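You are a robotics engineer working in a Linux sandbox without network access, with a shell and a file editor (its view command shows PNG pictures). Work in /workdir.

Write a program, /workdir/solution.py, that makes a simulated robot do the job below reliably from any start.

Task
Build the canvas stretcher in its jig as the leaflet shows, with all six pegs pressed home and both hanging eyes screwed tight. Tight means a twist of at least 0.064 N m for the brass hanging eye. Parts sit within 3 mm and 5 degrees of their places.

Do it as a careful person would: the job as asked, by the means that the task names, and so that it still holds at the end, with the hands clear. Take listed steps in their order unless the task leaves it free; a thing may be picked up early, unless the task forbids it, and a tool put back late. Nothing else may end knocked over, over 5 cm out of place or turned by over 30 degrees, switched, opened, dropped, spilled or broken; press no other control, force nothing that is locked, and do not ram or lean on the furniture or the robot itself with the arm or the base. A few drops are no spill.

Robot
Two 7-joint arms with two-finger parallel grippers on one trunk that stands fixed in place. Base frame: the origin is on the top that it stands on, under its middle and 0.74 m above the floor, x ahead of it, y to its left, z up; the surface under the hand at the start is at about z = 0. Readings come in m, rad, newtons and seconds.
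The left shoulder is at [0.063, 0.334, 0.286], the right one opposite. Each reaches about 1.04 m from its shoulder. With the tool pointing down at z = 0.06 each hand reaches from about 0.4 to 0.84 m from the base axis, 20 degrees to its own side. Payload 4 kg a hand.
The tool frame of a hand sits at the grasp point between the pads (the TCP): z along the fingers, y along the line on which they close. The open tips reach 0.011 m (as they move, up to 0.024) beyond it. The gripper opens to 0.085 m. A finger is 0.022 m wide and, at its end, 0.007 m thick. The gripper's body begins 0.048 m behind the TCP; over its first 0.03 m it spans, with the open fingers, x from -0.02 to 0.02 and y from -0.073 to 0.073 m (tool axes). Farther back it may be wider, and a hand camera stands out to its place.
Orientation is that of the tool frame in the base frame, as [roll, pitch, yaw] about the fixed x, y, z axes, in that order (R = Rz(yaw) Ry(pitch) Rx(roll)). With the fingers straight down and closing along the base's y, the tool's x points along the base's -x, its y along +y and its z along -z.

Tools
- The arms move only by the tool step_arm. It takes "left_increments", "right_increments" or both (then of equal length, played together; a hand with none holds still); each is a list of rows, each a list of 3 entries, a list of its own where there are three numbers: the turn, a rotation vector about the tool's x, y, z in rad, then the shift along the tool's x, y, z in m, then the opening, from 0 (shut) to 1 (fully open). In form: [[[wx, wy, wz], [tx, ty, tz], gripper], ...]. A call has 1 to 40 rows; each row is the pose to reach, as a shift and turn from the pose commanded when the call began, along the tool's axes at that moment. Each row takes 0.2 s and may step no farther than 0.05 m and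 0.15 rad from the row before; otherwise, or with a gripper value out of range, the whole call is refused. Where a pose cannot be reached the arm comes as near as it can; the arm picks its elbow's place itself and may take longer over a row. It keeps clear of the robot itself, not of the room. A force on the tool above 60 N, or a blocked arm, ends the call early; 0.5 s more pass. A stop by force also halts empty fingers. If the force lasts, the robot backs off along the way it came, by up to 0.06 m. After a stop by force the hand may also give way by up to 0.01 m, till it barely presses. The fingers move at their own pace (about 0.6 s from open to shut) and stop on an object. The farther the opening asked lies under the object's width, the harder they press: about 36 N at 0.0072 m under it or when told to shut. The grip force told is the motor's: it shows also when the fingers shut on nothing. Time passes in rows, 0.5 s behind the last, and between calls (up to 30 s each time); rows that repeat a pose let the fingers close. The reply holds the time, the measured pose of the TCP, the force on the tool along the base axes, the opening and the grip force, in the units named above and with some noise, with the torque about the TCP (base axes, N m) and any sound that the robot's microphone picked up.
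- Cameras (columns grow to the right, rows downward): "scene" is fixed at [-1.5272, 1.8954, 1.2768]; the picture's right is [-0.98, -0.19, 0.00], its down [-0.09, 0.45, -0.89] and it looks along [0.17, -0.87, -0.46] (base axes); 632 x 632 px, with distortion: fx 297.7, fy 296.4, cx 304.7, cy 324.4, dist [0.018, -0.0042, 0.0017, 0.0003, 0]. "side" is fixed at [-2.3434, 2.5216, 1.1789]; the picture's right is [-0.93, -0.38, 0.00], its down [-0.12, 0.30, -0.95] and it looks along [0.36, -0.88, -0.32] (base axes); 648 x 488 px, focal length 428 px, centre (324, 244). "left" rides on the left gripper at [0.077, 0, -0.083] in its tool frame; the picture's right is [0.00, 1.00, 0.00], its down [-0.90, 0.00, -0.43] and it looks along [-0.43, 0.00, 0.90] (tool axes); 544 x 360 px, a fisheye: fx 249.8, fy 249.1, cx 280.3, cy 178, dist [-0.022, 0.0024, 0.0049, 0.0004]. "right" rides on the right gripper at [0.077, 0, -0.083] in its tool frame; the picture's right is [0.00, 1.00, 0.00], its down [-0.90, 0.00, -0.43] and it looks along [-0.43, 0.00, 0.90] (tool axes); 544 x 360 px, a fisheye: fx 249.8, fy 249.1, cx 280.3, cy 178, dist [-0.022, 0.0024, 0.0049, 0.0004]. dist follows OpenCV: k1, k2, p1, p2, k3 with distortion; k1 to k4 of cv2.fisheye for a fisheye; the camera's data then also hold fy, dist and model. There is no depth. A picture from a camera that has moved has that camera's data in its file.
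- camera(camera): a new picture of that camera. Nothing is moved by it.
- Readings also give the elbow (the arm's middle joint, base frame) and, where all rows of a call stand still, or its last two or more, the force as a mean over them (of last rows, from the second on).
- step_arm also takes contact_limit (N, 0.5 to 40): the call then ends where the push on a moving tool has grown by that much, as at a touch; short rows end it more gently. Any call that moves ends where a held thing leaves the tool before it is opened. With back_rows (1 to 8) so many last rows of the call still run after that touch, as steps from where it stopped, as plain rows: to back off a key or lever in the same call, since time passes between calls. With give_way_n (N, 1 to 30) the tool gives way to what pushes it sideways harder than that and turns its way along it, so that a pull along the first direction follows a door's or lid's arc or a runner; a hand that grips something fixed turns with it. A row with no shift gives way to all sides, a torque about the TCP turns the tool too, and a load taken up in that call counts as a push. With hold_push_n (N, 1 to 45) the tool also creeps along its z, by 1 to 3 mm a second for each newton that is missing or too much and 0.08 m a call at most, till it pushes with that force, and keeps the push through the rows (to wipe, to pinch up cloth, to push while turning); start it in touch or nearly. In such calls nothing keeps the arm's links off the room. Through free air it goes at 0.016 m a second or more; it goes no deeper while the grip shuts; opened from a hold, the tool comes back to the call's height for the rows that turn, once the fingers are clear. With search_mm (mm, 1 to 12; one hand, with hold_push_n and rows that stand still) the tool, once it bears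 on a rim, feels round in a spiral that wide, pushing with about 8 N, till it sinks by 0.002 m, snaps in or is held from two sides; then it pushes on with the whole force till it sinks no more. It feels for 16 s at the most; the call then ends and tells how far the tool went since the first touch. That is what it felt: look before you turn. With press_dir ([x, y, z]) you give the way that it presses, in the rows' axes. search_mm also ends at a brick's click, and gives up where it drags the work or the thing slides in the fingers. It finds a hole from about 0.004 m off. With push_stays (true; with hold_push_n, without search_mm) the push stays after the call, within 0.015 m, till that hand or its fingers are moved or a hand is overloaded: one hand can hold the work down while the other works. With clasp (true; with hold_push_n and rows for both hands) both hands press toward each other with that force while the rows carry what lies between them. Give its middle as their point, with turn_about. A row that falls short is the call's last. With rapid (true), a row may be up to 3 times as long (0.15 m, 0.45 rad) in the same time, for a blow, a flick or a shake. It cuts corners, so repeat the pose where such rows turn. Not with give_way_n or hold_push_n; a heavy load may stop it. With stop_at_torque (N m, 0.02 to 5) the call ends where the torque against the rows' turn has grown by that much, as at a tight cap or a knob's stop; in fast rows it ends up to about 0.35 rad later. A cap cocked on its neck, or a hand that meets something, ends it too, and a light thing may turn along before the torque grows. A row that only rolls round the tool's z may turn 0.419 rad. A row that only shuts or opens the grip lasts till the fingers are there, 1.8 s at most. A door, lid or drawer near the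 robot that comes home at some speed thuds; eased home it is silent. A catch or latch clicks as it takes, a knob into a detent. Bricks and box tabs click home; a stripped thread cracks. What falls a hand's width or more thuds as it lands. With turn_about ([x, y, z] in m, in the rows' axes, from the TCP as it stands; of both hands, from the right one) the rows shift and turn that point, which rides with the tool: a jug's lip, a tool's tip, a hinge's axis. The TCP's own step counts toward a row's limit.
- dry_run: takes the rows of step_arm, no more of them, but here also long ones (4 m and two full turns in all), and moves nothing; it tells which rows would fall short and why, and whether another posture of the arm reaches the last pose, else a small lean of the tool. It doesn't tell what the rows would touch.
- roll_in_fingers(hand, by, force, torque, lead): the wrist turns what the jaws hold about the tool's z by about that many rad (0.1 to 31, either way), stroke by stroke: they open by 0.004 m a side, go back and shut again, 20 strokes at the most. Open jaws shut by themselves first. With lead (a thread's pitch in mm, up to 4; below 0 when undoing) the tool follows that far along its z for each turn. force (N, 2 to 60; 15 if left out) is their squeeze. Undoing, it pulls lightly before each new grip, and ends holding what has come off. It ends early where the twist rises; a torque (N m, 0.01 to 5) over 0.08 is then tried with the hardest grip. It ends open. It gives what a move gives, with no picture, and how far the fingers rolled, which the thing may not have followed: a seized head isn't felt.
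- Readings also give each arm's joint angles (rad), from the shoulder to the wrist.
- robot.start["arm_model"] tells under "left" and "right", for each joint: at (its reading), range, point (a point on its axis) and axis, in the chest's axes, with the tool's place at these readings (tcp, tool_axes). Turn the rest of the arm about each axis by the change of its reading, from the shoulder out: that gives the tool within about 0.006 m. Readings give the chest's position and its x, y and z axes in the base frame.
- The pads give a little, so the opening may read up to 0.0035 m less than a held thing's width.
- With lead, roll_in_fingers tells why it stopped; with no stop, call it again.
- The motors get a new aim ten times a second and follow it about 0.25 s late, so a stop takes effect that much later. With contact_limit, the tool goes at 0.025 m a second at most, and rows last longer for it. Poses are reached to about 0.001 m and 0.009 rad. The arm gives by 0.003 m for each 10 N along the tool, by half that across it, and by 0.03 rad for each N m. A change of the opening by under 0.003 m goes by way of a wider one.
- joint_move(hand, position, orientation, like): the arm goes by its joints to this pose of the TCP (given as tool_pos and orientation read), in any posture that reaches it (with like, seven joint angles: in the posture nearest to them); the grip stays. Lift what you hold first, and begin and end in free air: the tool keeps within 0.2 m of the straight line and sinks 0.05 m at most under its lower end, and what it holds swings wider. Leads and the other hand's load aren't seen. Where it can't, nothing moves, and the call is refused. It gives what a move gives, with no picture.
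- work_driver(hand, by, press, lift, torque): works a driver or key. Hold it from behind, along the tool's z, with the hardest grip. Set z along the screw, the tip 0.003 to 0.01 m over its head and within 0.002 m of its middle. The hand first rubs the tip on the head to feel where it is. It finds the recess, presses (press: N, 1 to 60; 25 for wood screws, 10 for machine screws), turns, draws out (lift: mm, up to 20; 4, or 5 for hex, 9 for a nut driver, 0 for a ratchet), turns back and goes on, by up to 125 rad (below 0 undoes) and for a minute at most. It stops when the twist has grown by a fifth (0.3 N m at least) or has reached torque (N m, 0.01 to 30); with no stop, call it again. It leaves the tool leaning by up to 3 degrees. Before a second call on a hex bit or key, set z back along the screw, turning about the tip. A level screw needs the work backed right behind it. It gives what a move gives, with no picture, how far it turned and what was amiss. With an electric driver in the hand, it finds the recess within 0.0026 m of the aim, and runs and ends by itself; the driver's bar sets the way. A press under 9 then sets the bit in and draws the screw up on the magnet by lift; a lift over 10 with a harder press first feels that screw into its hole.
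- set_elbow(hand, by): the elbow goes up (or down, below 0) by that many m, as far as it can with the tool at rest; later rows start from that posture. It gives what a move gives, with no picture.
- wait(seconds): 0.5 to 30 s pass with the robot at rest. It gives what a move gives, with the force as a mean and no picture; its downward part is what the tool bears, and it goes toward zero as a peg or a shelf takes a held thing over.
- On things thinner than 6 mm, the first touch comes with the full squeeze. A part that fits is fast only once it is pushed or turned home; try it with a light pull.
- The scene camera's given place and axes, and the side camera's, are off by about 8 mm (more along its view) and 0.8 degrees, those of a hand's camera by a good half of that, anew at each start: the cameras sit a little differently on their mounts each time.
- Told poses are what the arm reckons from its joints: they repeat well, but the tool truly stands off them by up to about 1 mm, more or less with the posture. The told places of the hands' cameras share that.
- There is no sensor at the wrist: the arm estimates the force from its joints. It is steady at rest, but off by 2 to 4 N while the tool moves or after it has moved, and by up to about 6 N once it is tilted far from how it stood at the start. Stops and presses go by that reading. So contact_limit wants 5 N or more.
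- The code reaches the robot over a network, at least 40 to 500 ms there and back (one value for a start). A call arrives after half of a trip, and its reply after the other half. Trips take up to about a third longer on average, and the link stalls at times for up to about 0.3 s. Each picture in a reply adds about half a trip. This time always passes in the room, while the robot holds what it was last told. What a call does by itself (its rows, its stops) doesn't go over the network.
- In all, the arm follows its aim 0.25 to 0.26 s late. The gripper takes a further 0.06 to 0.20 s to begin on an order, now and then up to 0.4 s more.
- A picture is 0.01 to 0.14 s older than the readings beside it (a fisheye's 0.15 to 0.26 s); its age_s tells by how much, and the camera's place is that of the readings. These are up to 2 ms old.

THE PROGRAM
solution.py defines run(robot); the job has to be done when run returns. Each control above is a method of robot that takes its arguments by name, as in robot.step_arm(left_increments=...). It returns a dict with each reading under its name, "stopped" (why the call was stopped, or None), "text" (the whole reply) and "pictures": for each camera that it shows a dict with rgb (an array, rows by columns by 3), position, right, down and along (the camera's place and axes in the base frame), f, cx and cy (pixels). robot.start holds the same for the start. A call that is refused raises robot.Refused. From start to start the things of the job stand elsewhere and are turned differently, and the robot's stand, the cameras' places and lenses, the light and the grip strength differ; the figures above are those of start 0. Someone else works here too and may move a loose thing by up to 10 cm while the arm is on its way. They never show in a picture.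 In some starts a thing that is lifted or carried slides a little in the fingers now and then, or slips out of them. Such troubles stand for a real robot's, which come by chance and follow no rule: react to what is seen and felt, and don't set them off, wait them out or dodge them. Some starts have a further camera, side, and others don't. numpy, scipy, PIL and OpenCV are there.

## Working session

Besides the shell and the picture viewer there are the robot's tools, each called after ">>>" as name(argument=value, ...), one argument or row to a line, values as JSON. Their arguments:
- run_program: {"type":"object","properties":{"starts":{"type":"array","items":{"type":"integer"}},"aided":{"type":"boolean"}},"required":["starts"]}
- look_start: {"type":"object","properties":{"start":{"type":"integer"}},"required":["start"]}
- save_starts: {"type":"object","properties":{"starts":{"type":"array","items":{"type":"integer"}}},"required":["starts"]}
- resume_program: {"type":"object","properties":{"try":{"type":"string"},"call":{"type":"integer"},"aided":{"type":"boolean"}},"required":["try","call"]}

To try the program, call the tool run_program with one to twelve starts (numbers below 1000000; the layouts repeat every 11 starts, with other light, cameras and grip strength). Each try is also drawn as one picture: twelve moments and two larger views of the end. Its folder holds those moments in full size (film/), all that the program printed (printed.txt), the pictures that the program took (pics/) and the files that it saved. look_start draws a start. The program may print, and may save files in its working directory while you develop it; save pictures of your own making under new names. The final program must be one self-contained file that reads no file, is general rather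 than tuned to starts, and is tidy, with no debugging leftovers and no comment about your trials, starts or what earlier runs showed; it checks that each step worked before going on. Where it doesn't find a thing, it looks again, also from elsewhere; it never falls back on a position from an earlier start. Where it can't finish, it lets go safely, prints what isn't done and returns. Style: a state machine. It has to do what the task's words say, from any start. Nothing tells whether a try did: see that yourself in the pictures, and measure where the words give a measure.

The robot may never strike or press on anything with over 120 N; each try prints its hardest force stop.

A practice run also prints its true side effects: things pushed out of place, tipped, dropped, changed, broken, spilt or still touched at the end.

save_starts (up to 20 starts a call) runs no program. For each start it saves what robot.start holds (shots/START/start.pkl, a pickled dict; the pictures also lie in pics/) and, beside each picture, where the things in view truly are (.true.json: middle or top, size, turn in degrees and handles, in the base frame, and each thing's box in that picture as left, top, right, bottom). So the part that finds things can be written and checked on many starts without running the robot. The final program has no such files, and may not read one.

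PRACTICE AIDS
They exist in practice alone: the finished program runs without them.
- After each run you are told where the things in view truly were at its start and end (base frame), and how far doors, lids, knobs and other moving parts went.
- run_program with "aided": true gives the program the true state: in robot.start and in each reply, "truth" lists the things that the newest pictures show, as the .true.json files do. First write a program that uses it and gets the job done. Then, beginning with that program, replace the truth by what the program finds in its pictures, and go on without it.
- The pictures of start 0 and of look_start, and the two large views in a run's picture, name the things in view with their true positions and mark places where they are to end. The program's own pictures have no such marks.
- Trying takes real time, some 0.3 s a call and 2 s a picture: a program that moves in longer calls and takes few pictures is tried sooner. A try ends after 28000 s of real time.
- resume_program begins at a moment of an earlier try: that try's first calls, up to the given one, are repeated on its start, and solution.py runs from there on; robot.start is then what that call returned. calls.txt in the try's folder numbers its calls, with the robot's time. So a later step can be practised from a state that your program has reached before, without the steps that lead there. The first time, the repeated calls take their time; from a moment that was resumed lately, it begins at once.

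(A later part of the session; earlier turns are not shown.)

```bash
cd /workdir && wc -l dev/s*.py && cat dev/s9_job.py
```

```text
   143 dev/s1_geometry.py
   394 dev/s2_arm.py
   214 dev/s3_camera.py
   153 dev/s4_shapes.py
   276 dev/s5_finders.py
   217 dev/s6_scene.py
   298 dev/s7_grasps.py
   170 dev/s8_hands.py
   406 dev/s9_job.py
    36 dev/stress.py
  2307 total


# ------------------------------------------------------------------------------------- the job

PATIENCE = 20           # setbacks after which the job is given up
PEG_TOP = FRAME_TOP - SHANK[PEG] + PEG.size[2]
WEDGE_FORCE = 15        # N, for a tip that has found its hole but rubs on the rim
PITCH, THREAD_TURNS = 0.00165, 3
TWIST = 0.12            # N m, well above what counts as tight
ROUND_THE_RING = 0.034  # an opening in which an eye's ring can turn freely

# A peg is pushed, if need be harder, and then round about, which slides a frame off a fence that it rides on.
PUSHES = [dict(hold_push_n=25), dict(hold_push_n=40), dict(hold_push_n=25, search_mm=4)]

# Where a bar is tried round its seen seat: mm along it, mm across it and degrees. There is a new
# look before each row.
BAR_PROBES = [[(0, 0, 0), (1.2, 0, 0), (-1.2, 0, 0), (0, 1, 0), (0, -1, 0)],
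              [(0, 0, 0), (0, 0, 0.35), (0, 0, -0.35), (2.4, 0, 0), (-2.4, 0, 0), (3.6, 0, 0), (-3.6, 0, 0)],
              grid((0, 1.2, -1.2, 2.4, -2.4), (0, 1, -1), [0]), grid((0, 1.2, -1.2), (0, 1, -1), (0.35, -0.35))]

# Where a tip is tried round the seen hole, in mm: along the camera's view, in which a single
# picture tells least, and across it. There is a new look before each row.
PROBES = [[(0, 0), (1.5, 0), (-1.5, 0), (0, 1.3), (0, -1.3)],
          [(0, 0), (3, 0), (-3, 0), (1.5, 1.3), (1.5, -1.3), (-1.5, 1.3), (-1.5, -1.3)],
          [(0, 0), (4.5, 0), (-4.5, 0), (3, 1.3), (3, -1.3), (-3, 1.3), (-3, -1.3)]]


class Job:
    """The state machine. Each state is a method that returns the next state, or raises Trouble.

    survey -> choose -> (examine) -> plan -> pick -> lay_bar -> check_bar -> choose
                                                  -> (right_eye) -> insert -> choose -> press or screw
                                                  -> set_down -> choose
                     -> drag -> survey
    Trouble leads to recover, and from there to set_down, survey or choose.
    """

    def __init__(self, robot):
        self.scene = Scene()
        self.hands = Hands(robot, self.scene)
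        self.first_views = [self.hands.view_of(arm, robot.start) for arm in (self.hands.arm, self.hands.other)]
        self.thing = self.grasp = self.seat = self.last_trouble = None
        self.setbacks = 0
        self.outdated = True        # whether the bench has to be surveyed before the next step
        self.tried_spots, self.tried_grasps = [], []
        self.turned = dict.fromkeys(HOLES, 0.0)
        self.chance = np.random.default_rng(0)

    def run(self):
        state = self.survey
        while state:
            try:
                state = state()
            except Trouble as trouble:
                print(f"{state.__name__}: {trouble}")
                self.note(trouble)
                state = self.recover if self.setbacks < PATIENCE else self.give_up

    def note(self, trouble):
        self.setbacks += 1
        self.outdated |= isinstance(trouble, Surprise) or str(trouble) == str(self.last_trouble)
        self.last_trouble = trouble
        if self.thing:
            self.tried_spots.append(self.thing.centre)
        if self.grasp:
            self.tried_grasps.append(self.grasp.pose)

    def survey(self):
        """Looks over the bench with both hands; after setbacks from other places, and into the corners."""
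        hands, views, self.first_views = self.hands, self.first_views, []
        self.thing = self.grasp = None
        stray = np.array([0.04, 0.04, 25, 8]) * (self.setbacks > 0)
        for arm in (hands.arm, hands.other):
            hands.use(arm)
            spots = np.array(SURVEY[arm.name] + (CORNERS[arm.name] if self.setbacks >= 2 else []))
            hands.survey(views, spots + stray * self.chance.uniform(-1, 1, spots.shape))
        self.scene.read(views)
        self.outdated = False
        return self.choose

    def choose(self):
        """Takes the leaflet's next step, and the thing to do it with."""
        scene, self.thing, self.grasp = self.scene, None, None
        if self.outdated:
            return self.survey
        to_do = [seat for seat in SEATS if seat not in scene.done]
        if not to_do:
            return self.finish
        kind = to_do[0].kind
        self.seat = next((seat for seat in to_do if seat.kind is kind and seat in scene.filled), None)
        if self.seat:
            return self.check_bar if kind not in SHANK else self.press if kind is PEG else self.screw
        things = scene.loose_ones(kind)
        if not things and self.setbacks:
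            things = [thing for thing in scene.hints if thing.kind is kind and not self.tries_at(thing)]
        if not things:
            raise Surprise(f"no {kind.name} is to be seen")
        self.thing = min(things, key=self.later)
        if self.tries_at(self.thing) % 3 == 2 and not scene.in_board(self.thing):
            return self.drag
        return self.examine if kind in SHANK else self.plan

    def later(self, thing):
        """Things go first that lie on the jig or on others, that showed well and were seldom tried in vain."""
        return self.tries_at(thing) - 3 * self.scene.on_jig(thing) - 20 * thing.centre[2] - thing.quality

    def tries_at(self, thing):
        return sum(np.linalg.norm(spot - thing.centre) < 0.015 for spot in self.tried_spots)

    def drag(self):
        """Slides a thing that was twice tried in vain to where it has more room."""
        hands, thing = self.hands, self.thing
        way, goals, costs = plan_drag(self.scene, Planner(hands.arm, hands.other, self.scene.boxes(thing), 0), thing)
        goal = goals[hands.hover(hands.nearest(thing.centre), 0, goals, costs)]
        arm = hands.arm
        if arm.touch_down(goal, 0.004) > 0.005:
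            raise Surprise(f"something is in the way at the {thing.kind.name}")
        arm.go(moved(arm.aim, way), step=0.004, hold_push_n=8, press_dir=(-goal[2, :3]).tolist())
        arm.rise(HOVER)
        self.tried_spots.append(thing.centre)
        return self.survey

    def examine(self):
        """Looks closely from two sides at how a small part lies."""
        scene, hands, part = self.scene, self.hands, self.thing
        hands.use(hands.nearest(part.centre)[0])
        views = []
        for _ in range(2):
            views.append(hands.look(*close_views(part, scene.boxes(part), views)))
        expected = part in scene.loose
        scene.forget(part)
        scene.follow(views)
        seen = find_part(views, part.kind, part.centre, scene.boxes(), 0.02)
        if seen is None or seen.quality < SURE or not scene.may_be_loose(seen):
            raise (Surprise if expected else Trouble)(f"the {part.kind.name} is not where it was seen")
        self.thing = scene.settled(views, seen)
        scene.loose.append(self.thing)
        return self.plan

    def plan(self):
        """Finds a grasp; a thing that cannot go in as it can be gripped is laid aside first."""
        hands, thing = self.hands, self.thing
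        for arm in hands.nearest(thing.centre):
            hands.use(arm)
            for direct in (True, False) if thing.kind in SHANK else (thing.kind in ON_SIDE,):
                self.grasp = plan_grasp(self.scene, arm, hands.other, thing, direct, self.tried_grasps)
                if self.grasp:
                    self.seat = self.grasp.seat
                    return self.pick
        raise Trouble(f"no hand gets at the {thing.kind.name}")

    def pick(self):
        """Looks once more from above, grips and lifts."""
        scene, hands, arm, grasp, kind = self.scene, self.hands, self.hands.arm, self.grasp, self.thing.kind
        arm.set_gap(grasp.gap)
        arm.travel(hands.planner(), grasp.posture, raised(grasp.pose, HOVER))
        seen = scene.seen_again(hands.snap(), grasp.thing, self.thing)
        grasp.thing, grasp.pose = seen, seen.pose @ inverse(grasp.held.pose)
        arm.go(raised(grasp.pose, 0.03))
        if arm.touch_down(just_above := raised(grasp.pose, 0.005)) < 0.002:
            arm.settle(just_above, 0.0008)
            arm.touch_down(grasp.pose, 0.003 if kind is EYE else 0.001)
        if arm.pose[2, 3] > grasp.pose[2, 3] + 0.003:
            raise Surprise(f"something is in the way at the {kind.name}")
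        arm.set_gap(0)
        if not hands.grips(grasp.width):
            arm.set_gap(grasp.gap)
            raise (Trouble if kind in SHANK else Surprise)(f"the fingers missed the {kind.name}")
        off = (inverse(arm.pose) @ grasp.pose)[:3, 3]
        hands.held = grasp.held.carried(frame(off * [1, 0, 1]))
        scene.forget(self.thing)
        if arm.rise(HOVER) or not hands.grips(grasp.width):
            raise Surprise(f"the {kind.name} did not come up")
        if self.seat is None:
            return self.set_down
        return self.right_eye if askew(hands.held) else self.insert if kind in SHANK else self.lay_bar

    def right_eye(self):
        """Turns an eye that was gripped lying so that it points along the fingers."""
        hands = self.hands
        for _ in range(3):
            way = righting_way(self.scene, hands.planner(), hands.held)
            if way is None:
                raise NoWay("the hand cannot get to the brace to right the eye")
            best, start, posture = way
            hands.arm.travel(hands.planner(), posture, start)
            self.scene.follow([hands.regard()], hands.load.boxes)
            if hands.arm.go(*righting_paths(self.scene.jig.pose, hands.held)[best], step=0.008, contact_limit=20):
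                raise Trouble("the eye was lost or caught at the brace")
            hands.held = in_line(hands.held)
            hands.regard((0, 20, -20, -45, -70, -95))
            if not askew(hands.held):
                return self.insert
        raise Trouble("the eye does not turn in the fingers")

    def lay_bar(self):
        """Lowers the bar, trying round the seen place until it sinks all the way into its seat."""
        scene, hands, arm = self.scene, self.hands, self.hands.arm
        width = self.seat.kind.width
        for probes in BAR_PROBES:
            hands.bring(width, self.seat)
            goal = min(seat_goals(scene, hands.held, self.seat)[0], key=lambda goal: swing_between(goal, arm.pose))
            place, height = scene.place(self.seat).pose, 0.014
            arm.go(raised(goal, ABOVE_SEAT))
            for forth, aside, yaw in probes:
                spot = place @ level(0.001 * forth, 0.001 * aside, 0, yaw * DEG) @ inverse(place) @ goal
                arm.settle(raised(spot, height), swing=0.004, tries=3)
                height = arm.touch_down(spot, 0.003)
                if not hands.grips(width):
                    raise Trouble(f"the {self.seat.kind.name} has slipped in the fingers")
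                if height < 0.0022:
                    hands.let_go(width + RELEASE)
                    scene.filled[self.seat] = self.seat
                    return self.check_bar
                arm.rise(0.003)
                height += 0.003
                if height > 0.0155:     # higher than on a fence: the bar has shifted in the fingers
                    break
            arm.rise(ABOVE_SEAT - height)
        raise Surprise(f"the {self.seat.kind.name} does not sink into its seat")

    def check_bar(self):
        """Looks from the side, where a bar that rides up on something shows."""
        place = self.scene.place(self.seat)
        sides = heading(place.pose[:3, 1]) + np.array([0, np.pi])
        view = self.hands.look(*views_about(place.centre, 0.26, sides, 30 * DEG))
        self.scene.follow([view])
        if not self.scene.bar_in([view], self.seat):
            raise Surprise(f"the {place.kind.name} does not lie in its seat")
        self.scene.done.add(self.seat)
        return self.choose

    def insert(self):
        """Stands the peg or eye in its hole, trying round the seen place until the tip sinks in."""
        scene, hands, arm, kind = self.scene, self.hands, self.hands.arm, self.seat.kind
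        for probes in PROBES:
            goal, ahead = self.aim_at_hole(hands.bring(kind.width, self.seat))
            for forth, aside in probes:
                spot = moved(goal, 0.001 * (forth * ahead + aside * np.cross(Z, ahead)))
                arm.settle(raised(spot, 0.003))
                depth = -arm.touch_down(spot, SET_IN[kind] + 0.001)
                if 0.001 < depth < 0.006:
                    depth = -arm.touch_down(spot, SET_IN[kind] + 0.001, WEDGE_FORCE)
                if not hands.grips(kind.width):
                    raise Trouble(f"the {kind.name} has slipped in the fingers")
                if depth > 0.005:
                    scene.fill(self.seat, hands.let_go(kind.width + RELEASE))
                    self.turned[self.seat] = 0.0
                    return self.choose
                arm.rise(0.003 + max(depth, 0))
                goal = raised(goal, max(-depth, 0))
                if depth > 0.0025:      # the part may have given way in the fingers
                    break
            arm.rise(ABOVE_HOLE - 0.003)
        raise Trouble(f"the {kind.name} does not go into its hole")

    def aim_at_hole(self, view):
        """The tool pose that puts the tip on the hole, and the level direction of the view. A picture
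        shows on which lines of sight tip and hole lie; a touch beside the hole tells where on them."""
        scene, hands, arm = self.scene, self.hands, self.hands.arm
        mouth, sight = scene.hole_in(view, self.seat, hands.load.boxes), unit(hands.load.pose[:3, 3] - view.eye)
        goal = level(*mouth, heading(hands.load.pose[:3, 0])) @ inverse(hands.held.pose)
        beside = moved(goal, np.copysign(0.012, -self.seat.pose[0, 3]) * scene.jig.pose[:3, 0])
        arm.go(raised(beside, 0.008))
        early = arm.touch_down(beside, 0.008)
        arm.rise(0.004)
        if abs(early) > 0.006:
            raise Surprise(f"the {self.seat.kind.name} does not meet the frame where it should")
        farther = -early * sight[2] / (sight[2] ** 2 + 0.1)
        return moved(goal, early * Z - farther * sight * [1, 1, 0]), unit(sight * [1, 1, 0])

    def hover_over_hole(self, gap, height, yaws):
        """Brings an upright hand above the hole, from where it can come down to this height."""
        hands, (x, y, _) = self.hands, self.scene.place(self.seat).centre
        hands.hover((hands.arm, hands.other), gap, np.array([level(x, y, height, yaw) @ DOWN for yaw in yaws]))

    def standing_part(self, views):
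        part = self.scene.part_in(views, self.seat)
        if part is None:
            self.scene.empty(self.seat)
            raise Surprise(f"the {self.seat.kind.name} does not stand in its hole")
        return part

    def press(self):
        """Pushes the peg home with the shut finger tips."""
        scene, hands = self.scene, self.hands
        self.hover_over_hole(0, PEG_TOP + tip_reach(0), FULL_TURN)
        arm, view = hands.arm, hands.snap()
        self.standing_part([view])
        x, y, _ = scene.hole_in(view, self.seat)
        goal = frame((x, y, PEG_TOP + tip_reach(0)), arm.aim[:3, :3])
        arm.go(raised(goal, 0.016))
        arm.touch_down(goal, 0.002)
        for push in PUSHES:
            arm.go(arm.aim, rest=8, **push)
            proud = arm.pose[2, 3] - goal[2, 3]
            if proud < (0.0015 if "snap" in arm.readings["text"] else 0):
                break
        arm.rise(HOVER)
        if not -0.004 < proud < 0.0015:
            raise Trouble(f"the peg's head stands {1000 * proud:.0f} mm off its home")
        scene.filled[self.seat] = self.seat
        scene.done.add(self.seat)
        return self.choose

    def screw(self):
        """Turns the eye in by half turns, then in short strokes until the twist has risen."""
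        goal = self.straddle_eye()
        arm, seat, stroke = self.hands.arm, self.seat, 0.0
        while self.turned[seat] < 2 * np.pi * (THREAD_TURNS + 3):
            free = 2 * np.pi * THREAD_TURNS - 1.0 - self.turned[seat]
            by = min(free, np.pi) if free > 0.5 else 0.5
            if stroke + by > np.pi + 0.7:
                arm.set_gap(ROUND_THE_RING)
                arm.roll(-np.pi)
                stroke -= np.pi
                arm.settle(self.ring_grip(goal) @ turn(stroke * Z), 0.0008, tries=1)
            before, grip = arm.pose, dict(torque=0.08) if free > 0.5 else dict(torque=TWIST, force=30)
            reply = arm.call("roll_in_fingers", hand=arm.name, by=by, lead=1000 * PITCH, **grip)
            arm.aim, arm.opening = arm.pose, arm.gap
            gained = by + rotvec_of((inverse(before @ turn(by * Z)) @ arm.pose)[:3, :3])[2]
            stroke, self.turned[seat] = stroke + gained, self.turned[seat] + max(gained, 0.5)
            if "twist at the wrist rose" in reply["text"] and grip["torque"] == TWIST:
                arm.set_gap(ROUND_THE_RING)
                arm.rise(HOVER)
                self.scene.fill(seat, Thing(EYE, level(*self.scene.place(seat).pose[:3, 3], heading(arm.pose[:3, 0]))))
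                self.scene.done.add(seat)
                return self.choose
        self.turned[seat] = 0.0
        arm.set_gap(ROUND_THE_RING)
        raise Trouble("the eye turns without getting tight")

    def ring_grip(self, pose):
        """The pose at the height at which the pads cover the ring, as far in as the eye is now."""
        depth = min(SET_IN[EYE] + PITCH * self.turned[self.seat] / (2 * np.pi), SHANK[EYE])
        return raised(pose, FRAME_TOP - depth + EYE.hold - 0.006 + tip_reach(0) - pose[2, 3])

    def straddle_eye(self):
        """Sets the open jaws round the ring, on the eye's axis, with the wrist wound back."""
        scene, hands = self.scene, self.hands
        yaw = heading(scene.filled[self.seat].carried(scene.jig.pose).pose[:3, 0])
        self.hover_over_hole(ROUND_THE_RING, self.ring_grip(DOWN)[2, 3], (yaw, yaw + np.pi))
        arm, views = hands.arm, [hands.snap()]
        wound_back = hands.arm.wrist_roll < 0
        arm.roll(np.pi if wound_back else -np.pi)
        views.append(hands.snap())
        if wound_back:
            arm.roll(-np.pi)
        eye = self.standing_part(views)
        mouth = np.mean([scene.hole_in(view, self.seat) for view in views], 0)
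        goal = min((self.ring_grip(level(*mouth, heading(eye.pose[:3, 0]) + half) @ DOWN) for half in (0, np.pi)),
                   key=lambda goal: swing_between(goal, arm.pose))
        arm.go(raised(goal, 0.03))
        if arm.touch_down(goal) > 0.003:
            raise Trouble("something is in the way at the eye")
        arm.settle(goal)
        return goal

    def set_down(self):
        """Lays the thing on a free spot, where it can be gripped better; an upright bar is put back."""
        hands, arm, grasp = self.hands, self.hands.arm, self.grasp
        self.outdated |= hands.held.kind in ON_SIDE.values()
        try:
            if hands.held.kind not in ON_SIDE:
                goal = hands.carry(grasp.width, None)
            else:
                goal = grasp.thing.pose @ inverse(hands.held.pose)
                hands.reach(raised(goal, HOVER)[None], ends=goal[None])
        except NoWay:
            goal, self.outdated = hands.straight_down(), True
        arm.touch_down(goal, 0.002)
        if arm.gap < 0.002:
            raise Surprise(f"the {hands.held.kind.name} has slipped out of the fingers")
        self.scene.loose.append(hands.let_go(min(grasp.gap, grasp.width + RELEASE)))
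        self.setbacks += 0.5
        return self.choose

    def recover(self):
        """Gets the hand clear, and empty."""
        hands = self.hands
        hands.get_clear()
        if hands.held and hands.arm.gap > 0.002:
            return self.set_down
        if hands.held:
            hands.held, self.outdated = None, True
        return self.choose

    def finish(self):
        self.hands.park()
        print("The stretcher is built: bars seated, six pegs pressed home, both eyes tight.")

    def give_up(self):
        """Sets down what the hand holds, gets clear and tells what is left to do."""
        hands = self.hands
        with contextlib.suppress(Trouble):
            if hands.held:
                hands.arm.touch_down(hands.straight_down())
                hands.let_go(hands.arm.gap + RELEASE)
            hands.get_clear()
            hands.park()
        left = [seat.kind.name for seat in SEATS if seat not in self.scene.done]
        print("Not done:", ", ".join(f"{left.count(name)} x {name}" for name in dict.fromkeys(left)) or "parking the arm")


def run(robot):
    Job(robot).run()
```

```bash
cd /workdir && cat dev/s8_hands.py && cat dev/probe.py && cat dev/build.py && cat dev/cap.py
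```

```text
# ------------------------------------------------------------------------------------- looking and carrying

# Views that cover the bench: x and y of the spot looked at, then yaw and slant in degrees.
SURVEY = {"left": [(0.33, -0.06, 0, 20), (0.45, 0.25, -20, 15), (0.40, 0.36, -80, 25), (0.24, 0.28, -120, 10),
                   (0.24, 0.10, -60, -15), (0.30, 0.22, 30, 0)],
          "right": [(0.45, -0.48, 0, 25), (0.58, -0.45, 0, 10), (0.52, -0.28, 20, 15), (0.33, -0.10, 70, 20),
                    (0.20, -0.30, 120, 15), (0.17, -0.48, 60, -15), (0.32, -0.45, -40, -5)]}
# Further views, into the corners where a dropped part may end up.
CORNERS = {"left": [(0.62, 0.40, 30, 30), (0.62, 0.28, -30, 30), (0.50, 0, 0, 25), (0.10, -0.17, -150, 30)],
           "right": [(0.12, -0.55, -150, 30), (0.62, -0.55, -150, 10), (0.62, -0.55, -60, 30), (0.12, 0, 0, 10)]}
PARKING = {"left": (0.25, 0.55, 0.2), "right": (0.25, -0.62, 0.2)}
CLEAR_HEIGHT = 0.11     # above this, the hand is clear of all that lies on the bench


def views_about(target, reach, yaws, slant):
    """Tool poses that look at the target about these ways, and the cost of straying from them."""
    options = grid(yaws, np.arange(-40, 41, 20) * DEG, np.array([0, -15, 15, -30]) * DEG)
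    poses = np.array([viewpoint(target, reach, yaw + aside, slant + steeper) for yaw, aside, steeper in options])
    return poses, np.abs(options[:, 1:]) @ [1.5, 2]


def close_views(part, boxes, earlier):
    """Tool poses for a close look at the part, and their costs: it must be in plain sight, and seen
    from another side than in the earlier views."""
    poses = np.array([viewpoint(part.centre, 0.19, yaw, slant)
                      for yaw, slant in grid(FULL_TURN, np.array([-25, -10, 10, 25, 35]) * DEG)])
    eyes, tops = (poses @ MOUNT)[:, :3, 3], part.balls[::4, :3] + 0.002 * Z
    costs = np.array([4 * np.any([box.hides(eye, tops) for box in boxes], 0).mean() for eye in eyes])
    for view in earlier:
        costs += [5 * max(0, 50 * DEG - angle(eye - part.centre, view.eye - part.centre)) for eye in eyes]
    return poses, costs


class Hands:
    """Both arms at the bench: one works while the other is parked."""

    def __init__(self, robot, scene):
        readings = dict(robot.start)
        self.scene = scene
        self.arm, self.other = (Arm(robot, name, readings) for name in ("left", "right"))
        self.held = None        # what the working hand holds, in the tool's axes

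    def nearest(self, point):
        return sorted((self.arm, self.other), key=lambda arm: np.linalg.norm(arm.chain.foot - point))

    def use(self, arm):
        if arm is not self.arm:
            self.park()
            self.arm, self.other = self.other, self.arm

    def park(self):
        self.reach(np.array([level(*PARKING[self.arm.name], yaw) @ DOWN for yaw in FULL_TURN]))

    def planner(self):
        return Planner(self.arm, self.other, self.scene.boxes(), self.arm.gap, self.held and load_of(self.held))

    def reach(self, poses, costs=0.0, ends=None):
        """Travels to the cheapest of the tool poses from which the arm can go straight on to its end
        pose. Returns its index."""
        planner = self.planner()
        for _ in range(3):
            postures, efforts = planner.postures(poses, ends, count=6)
            if not np.isfinite(efforts).any():
                break
            best = np.argmin(efforts + costs)
            with contextlib.suppress(NoWay):
                self.arm.travel(planner, postures[best], poses[best])
                return best
        raise NoWay(f"the {self.arm.name} arm cannot get there")

    def hover(self, arms, gap, goals, costs=0.0):
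        """Brings the first of the arms that can, with this opening, above the cheapest of the goals. Returns its index."""
        for arm in arms:
            self.use(arm)
            arm.set_gap(gap)
            with contextlib.suppress(NoWay):
                return self.reach(raised(goals, 0.04), costs, goals)
        raise NoWay("no hand gets there")

    def view_of(self, arm, reply):
        other = self.other if arm is self.arm else self.arm
        return View(reply["pictures"][arm.name], arm, np.r_[arm.chain.column, other.chain.body(other.posture)])

    def snap(self):
        self.arm.call("wait", seconds=0.5)
        return self.view_of(self.arm, self.arm.call("camera", camera=self.arm.name))

    def look(self, poses, costs):
        self.reach(poses, costs)
        return self.snap()

    def survey(self, views, spots):
        """Adds the working hand's views of these spots; the first ones also calibrate its camera."""
        arm = self.arm
        arm.set_gap(FULL_GAP)
        for x, y, yaw, slant in spots:
            if views and self.scene.leaflet is None:
                self.scene.note_leaflet(views)
            with contextlib.suppress(NoWay):
                views.append(self.look(*views_about(np.array([x, y, 0]), 0.3, [yaw * DEG], slant * DEG)))
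        if not arm.camera_fix.any():
            fix = calibrate([view for view in views if view.arm is arm], arm.camera_fix)
            if fix is None:
                raise Surprise(f"the {arm.name} camera shows too little to be calibrated")
            arm.camera_fix = fix

    def carry(self, width, seat):
        """Takes the held thing above its seat, or above a free spot. Returns the tool pose that sets it down."""
        hovers, costs, ends = carry_goals(self.scene, self.planner(), self.held, width, seat, self.arm.pose[:3, 3])
        return ends[self.reach(hovers, costs, ends)]

    def bring(self, width, seat):
        """Carries the held thing above its seat, anew if it has turned in the fingers. Returns the view from there."""
        for _ in range(3):
            axis = self.held.pose[:3, 2]
            self.carry(width, seat)
            view = self.regard()
            if angle(axis, self.held.pose[:3, 2]) < 8 * DEG:
                break
        self.scene.follow([view], self.load.boxes)
        return view

    def grips(self, width):
        return abs(self.arm.gap - width) < 0.004

    @property
    def load(self):
        return self.held.carried(self.arm.pose)

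    def regard(self, pivots=(0, -20, 20)):
        """A view in which it has been seen how the held thing now sits in the fingers. A small part
        may have turned between the pads by about one of the pivots, in degrees."""
        kind, view = self.held.kind, self.snap()
        if not self.grips(kind.width):
            raise Trouble(f"the {kind.name} has slipped in the fingers")
        if kind in SHANK:
            grip = inverse(self.held.pose) @ frame(apply(self.held.pose, kind.hold * Z))
            stiffness = springs((2.5, 2.5, 2.5), (12, 10, 12) if kind is EYE else (1.5, 2.5, 1.5), grip)
            fits = [fit_part([view], kind, self.load.pose @ grip @ turn(pivot * DEG * Y) @ inverse(grip), stiffness)
                    for pivot in pivots]
            fits[0].quality += 0.03 if kind is EYE else 0.2
            fit = fit_part([view], kind, best_of(fits, -1).pose, stiffness)
        else:
            stiffness, shade = springs((8, 1.5, 1.5), (0.5, 4, 1), inverse(self.held.pose)), "warm" if kind is LONG_BAR else "bright"
            fits = [fit_thing([view], kind, self.load.pose @ frame(slide * X), stiffness, 0.2, shade) for slide in (0, -0.009, 0.009)]
            fits[0].quality += 0.05
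            fit = best_of(fits, -1)
        if fit.quality > 0.45:
            self.held = fit.carried(inverse(self.arm.pose))
        return view

    def let_go(self, gap):
        """Opens the jaws and rises. Returns the thing as it was left."""
        thing, self.held = self.load, None
        self.arm.set_gap(gap)
        if thing.kind in ON_SIDE.values():
            self.arm.go(self.arm.aim @ frame(-0.035 * Z), step=0.005)
        self.arm.rise(HOVER)
        return thing

    def straight_down(self):
        """The tool's pose as it is, but with the finger tips at the bench."""
        return raised(self.arm.aim, tip_reach(0) - self.arm.aim[2, 3])

    def get_clear(self):
        height = self.arm.aim[2, 3]
        if height < 2 * CLEAR_HEIGHT:
            self.arm.rise(max(CLEAR_HEIGHT - height, 0.02))
# ---- development instrumentation (not part of the final program)
_NAMES={'long bar on its side':'long stretcher bar','short bar on its side':'short stretcher bar','brace on its side':'narrow cross brace','peg':'wooden peg','eye':'brass hanging eye','long bar':'long stretcher bar','short bar':'short stretcher bar','brace':'narrow cross brace','jig':'stretcher jig','peg board':'peg board'}
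_T=[]; _JOB=[]
def _d(t):
    if t is None: return 'None'
    c=t.centre; s='%s q%.2f %s yaw%.1f tilt%.1f'%(t.kind.name,t.quality,(c*1e3).round(1),np.degrees(heading(t.pose[:3,0])),np.degrees(angle(t.pose[:3,2],Z)))
    U=[u for u in _T if u['name']==_NAMES[t.kind.name] and 'yaw' in u]
    if U:
        u=min(U,key=lambda u:np.linalg.norm(c-u['centre'])); s+=' | err %s true yaw %d tilt %d'%(((c-u['centre'])*1e3).round(1),u['yaw'],u['tilt'])
    return s
def _wrap(owner,name,after=None,before=None):
    f=owner[name] if isinstance(owner,dict) else getattr(owner,name)
    def g(*a,**k):
        if before: before(*a,**k)
        r=f(*a,**k)
        if after: after(r,*a,**k)
        return r
    g.__name__=name
    if isinstance(owner,dict): owner[name]=g
    else: setattr(owner,name,g)
def _state(name):
    def b(self):
        _JOB[:]=[self]; print('==',name,'t',self.hands.arm.readings['time_s'],'call',self.hands.arm.robot._n,self.hands.arm.name,'seat',SEATS.index(self.seat) if self.seat else None)
    _wrap(Job,name,before=b)
for _n in 'survey drag examine plan pick right_eye lay_bar check_bar insert press screw set_down recover finish give_up'.split(): _state(_n)
_loud=[False]
def _fit(r,*a,**k):
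    if _loud[0]: print('    fit',_d(r),'moved',((r.centre-Thing(r.kind,a[2]).centre)*1e3).round(1))
_wrap(globals(),'fit_thing',_fit); _wrap(globals(),'fit_part',_fit)
def _noisy(owner,name):
    f=getattr(owner,name)
    def g(*a,**k):
        old=_loud[0]; _loud[0]=not _quiet[0]
        if _loud[0]: print('   ',name)
        try: return f(*a,**k)
        finally: _loud[0]=old
    setattr(owner,name,g)
_quiet=[False]
for _o,_n in ((Scene,'follow'),(Scene,'hole_in'),(Scene,'seen_again'),(Scene,'bar_in'),(Scene,'part_in'),(Hands,'regard')): _noisy(_o,_n)
_read=Scene.read
def _read2(self,views):
    _quiet[0]=True
    try: _read(self,views)
    finally: _quiet[0]=False
    _T[:]=[u for T in _ALL[-len(views):] for u in T]
    for t in [self.jig,self.board]+self.loose+self.hints: print('    seen',_d(t))
    print('    filled',[SEATS.index(s) for s in self.filled],'done',[SEATS.index(s) for s in self.done])
Scene.read=_read2
_ALL=[]
_wrap(Job,'examine',lambda r,self: print('    examined',_d(self.thing)))
def _g(r,self):
    g=self.grasp; hp=apply(g.held.pose,g.thing.kind.hold*Z)
    print('    grasp cost %.1f lean %d gap %d width %d pad %.1f,%.1f seat %s'%(g.cost,np.degrees(angle(g.pose[:3,2],-Z)),g.gap*1e3,g.width*1e3,hp[0]*1e3,(tip_reach(g.width)-hp[2])*1e3,g.seat and SEATS.index(g.seat)))
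_wrap(Job,'plan',_g)
_wrap(Arm,"touch_down",lambda r,self,goal,*a,**k: print('    touch_down ends %.1f above, off %s'%(r*1e3,((self.pose-goal)[:2,3]*1e3).round(1))))
_wrap(Job,'note',before=lambda self,t: (_TROUBLES.append('%d:%s'%(self.hands.arm.robot._n,str(t)[:50])),print('!! TROUBLE',t)))
_TROUBLES=[]
import pickle as _pk, os as _os
_KINDS={k.name:k for k in (LONG_BAR,SHORT_BAR,BRACE,PEG,EYE,JIG,PEG_BOARD,*ON_SIDE.values())}
_STATES={}
def _dump(job):
    sc=job.scene; t=lambda th: th and (th.kind.name,th.pose.copy(),th.quality)
    _STATES[job.hands.arm.robot._n]=dict(leaflet=sc.leaflet,jig=t(sc.jig),board=t(sc.board),loose=[t(x) for x in sc.loose],hints=[t(x) for x in sc.hints],
        filled={SEATS.index(s):None if th is s else t(th) for s,th in sc.filled.items()},done=[SEATS.index(s) for s in sc.done],outdated=job.outdated,
        fix={a.name:(a.camera_fix,a.cast,a.opening,a.aim) for a in (job.hands.arm,job.hands.other)},active=job.hands.arm.name,turned=[job.turned[h] for h in HOLES],start=_START[0])
    _pk.dump(_STATES,open('states.pkl','wb'))
def _restore(job,d):
    sc=job.scene; t=lambda x: x and Thing(_KINDS[x[0]],x[1],x[2]); h=job.hands
    sc.leaflet=d['leaflet']; sc.jig=t(d['jig']); sc.board=t(d['board']); sc.loose=[t(x) for x in d['loose']]; sc.hints=[t(x) for x in d['hints']]
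    sc.filled={SEATS[i]:t(x) or SEATS[i] for i,x in d['filled'].items()}; sc.done={SEATS[i] for i in d['done']}; job.outdated=d['outdated']
    if h.arm.name!=d['active']: h.arm,h.other=h.other,h.arm
    for a in (h.arm,h.other):
        a.camera_fix,a.cast,o,aim=d['fix'][a.name]
        if o is not None: a.opening,a.aim=o,aim
    job.turned=dict(zip(HOLES,d['turned'])); job.first_views=[]
_wrap(Job,'choose',before=_dump)
_START=[None]
def run(robot):
    d=None
    if 'RESUME' in globals():
        d=_pk.load(open('/workdir/runs/%s/states.pkl'%RESUME[0],'rb'))[RESUME[1]]
        robot.start={**d['start'],**{a:b for a,b in robot.start.items() if a!='pictures'}}; robot._log[0]=('start',{},dict(robot.start)); robot._n=RESUME[1]
    _START[0]={**robot.start,'pictures':{a:b for a,b in robot.start['pictures'].items() if a in('left','right')}}
    job=Job(robot)
    if d:
        _restore(job,d); first=[job.survey]
        def once():
            del job.survey; return job.choose
        job.survey=once
        if 'experiment' in globals(): return experiment(job)
    job.run()
#!/usr/bin/env python3
"""build.py [final | experiment.py]"""
import sys,glob
src=''.join(open(f).read() for f in sorted(glob.glob('/workdir/dev/s[0-9]_*.py')))
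open('/workdir/dev/lib.py','w').write(src)
if len(sys.argv)>1 and sys.argv[1]=='lib': sys.exit()
if len(sys.argv)>1 and sys.argv[1]=='final': src=src.rstrip()+'\n'
else:
    for f in sys.argv[1:]: src+='\n'+open(f).read()
    src+='\n'+open('/workdir/dev/proxy.py').read()
compile(src,'solution.py','exec')
open('/workdir/solution.py','w').write(src)
# ---- development: ends a try that loops
_note=Job.note
def _note2(self,t):
    _note(self,t)
    if self.hands.arm.readings['time_s']>2600: self.setbacks=99
Job.note=_note2
```

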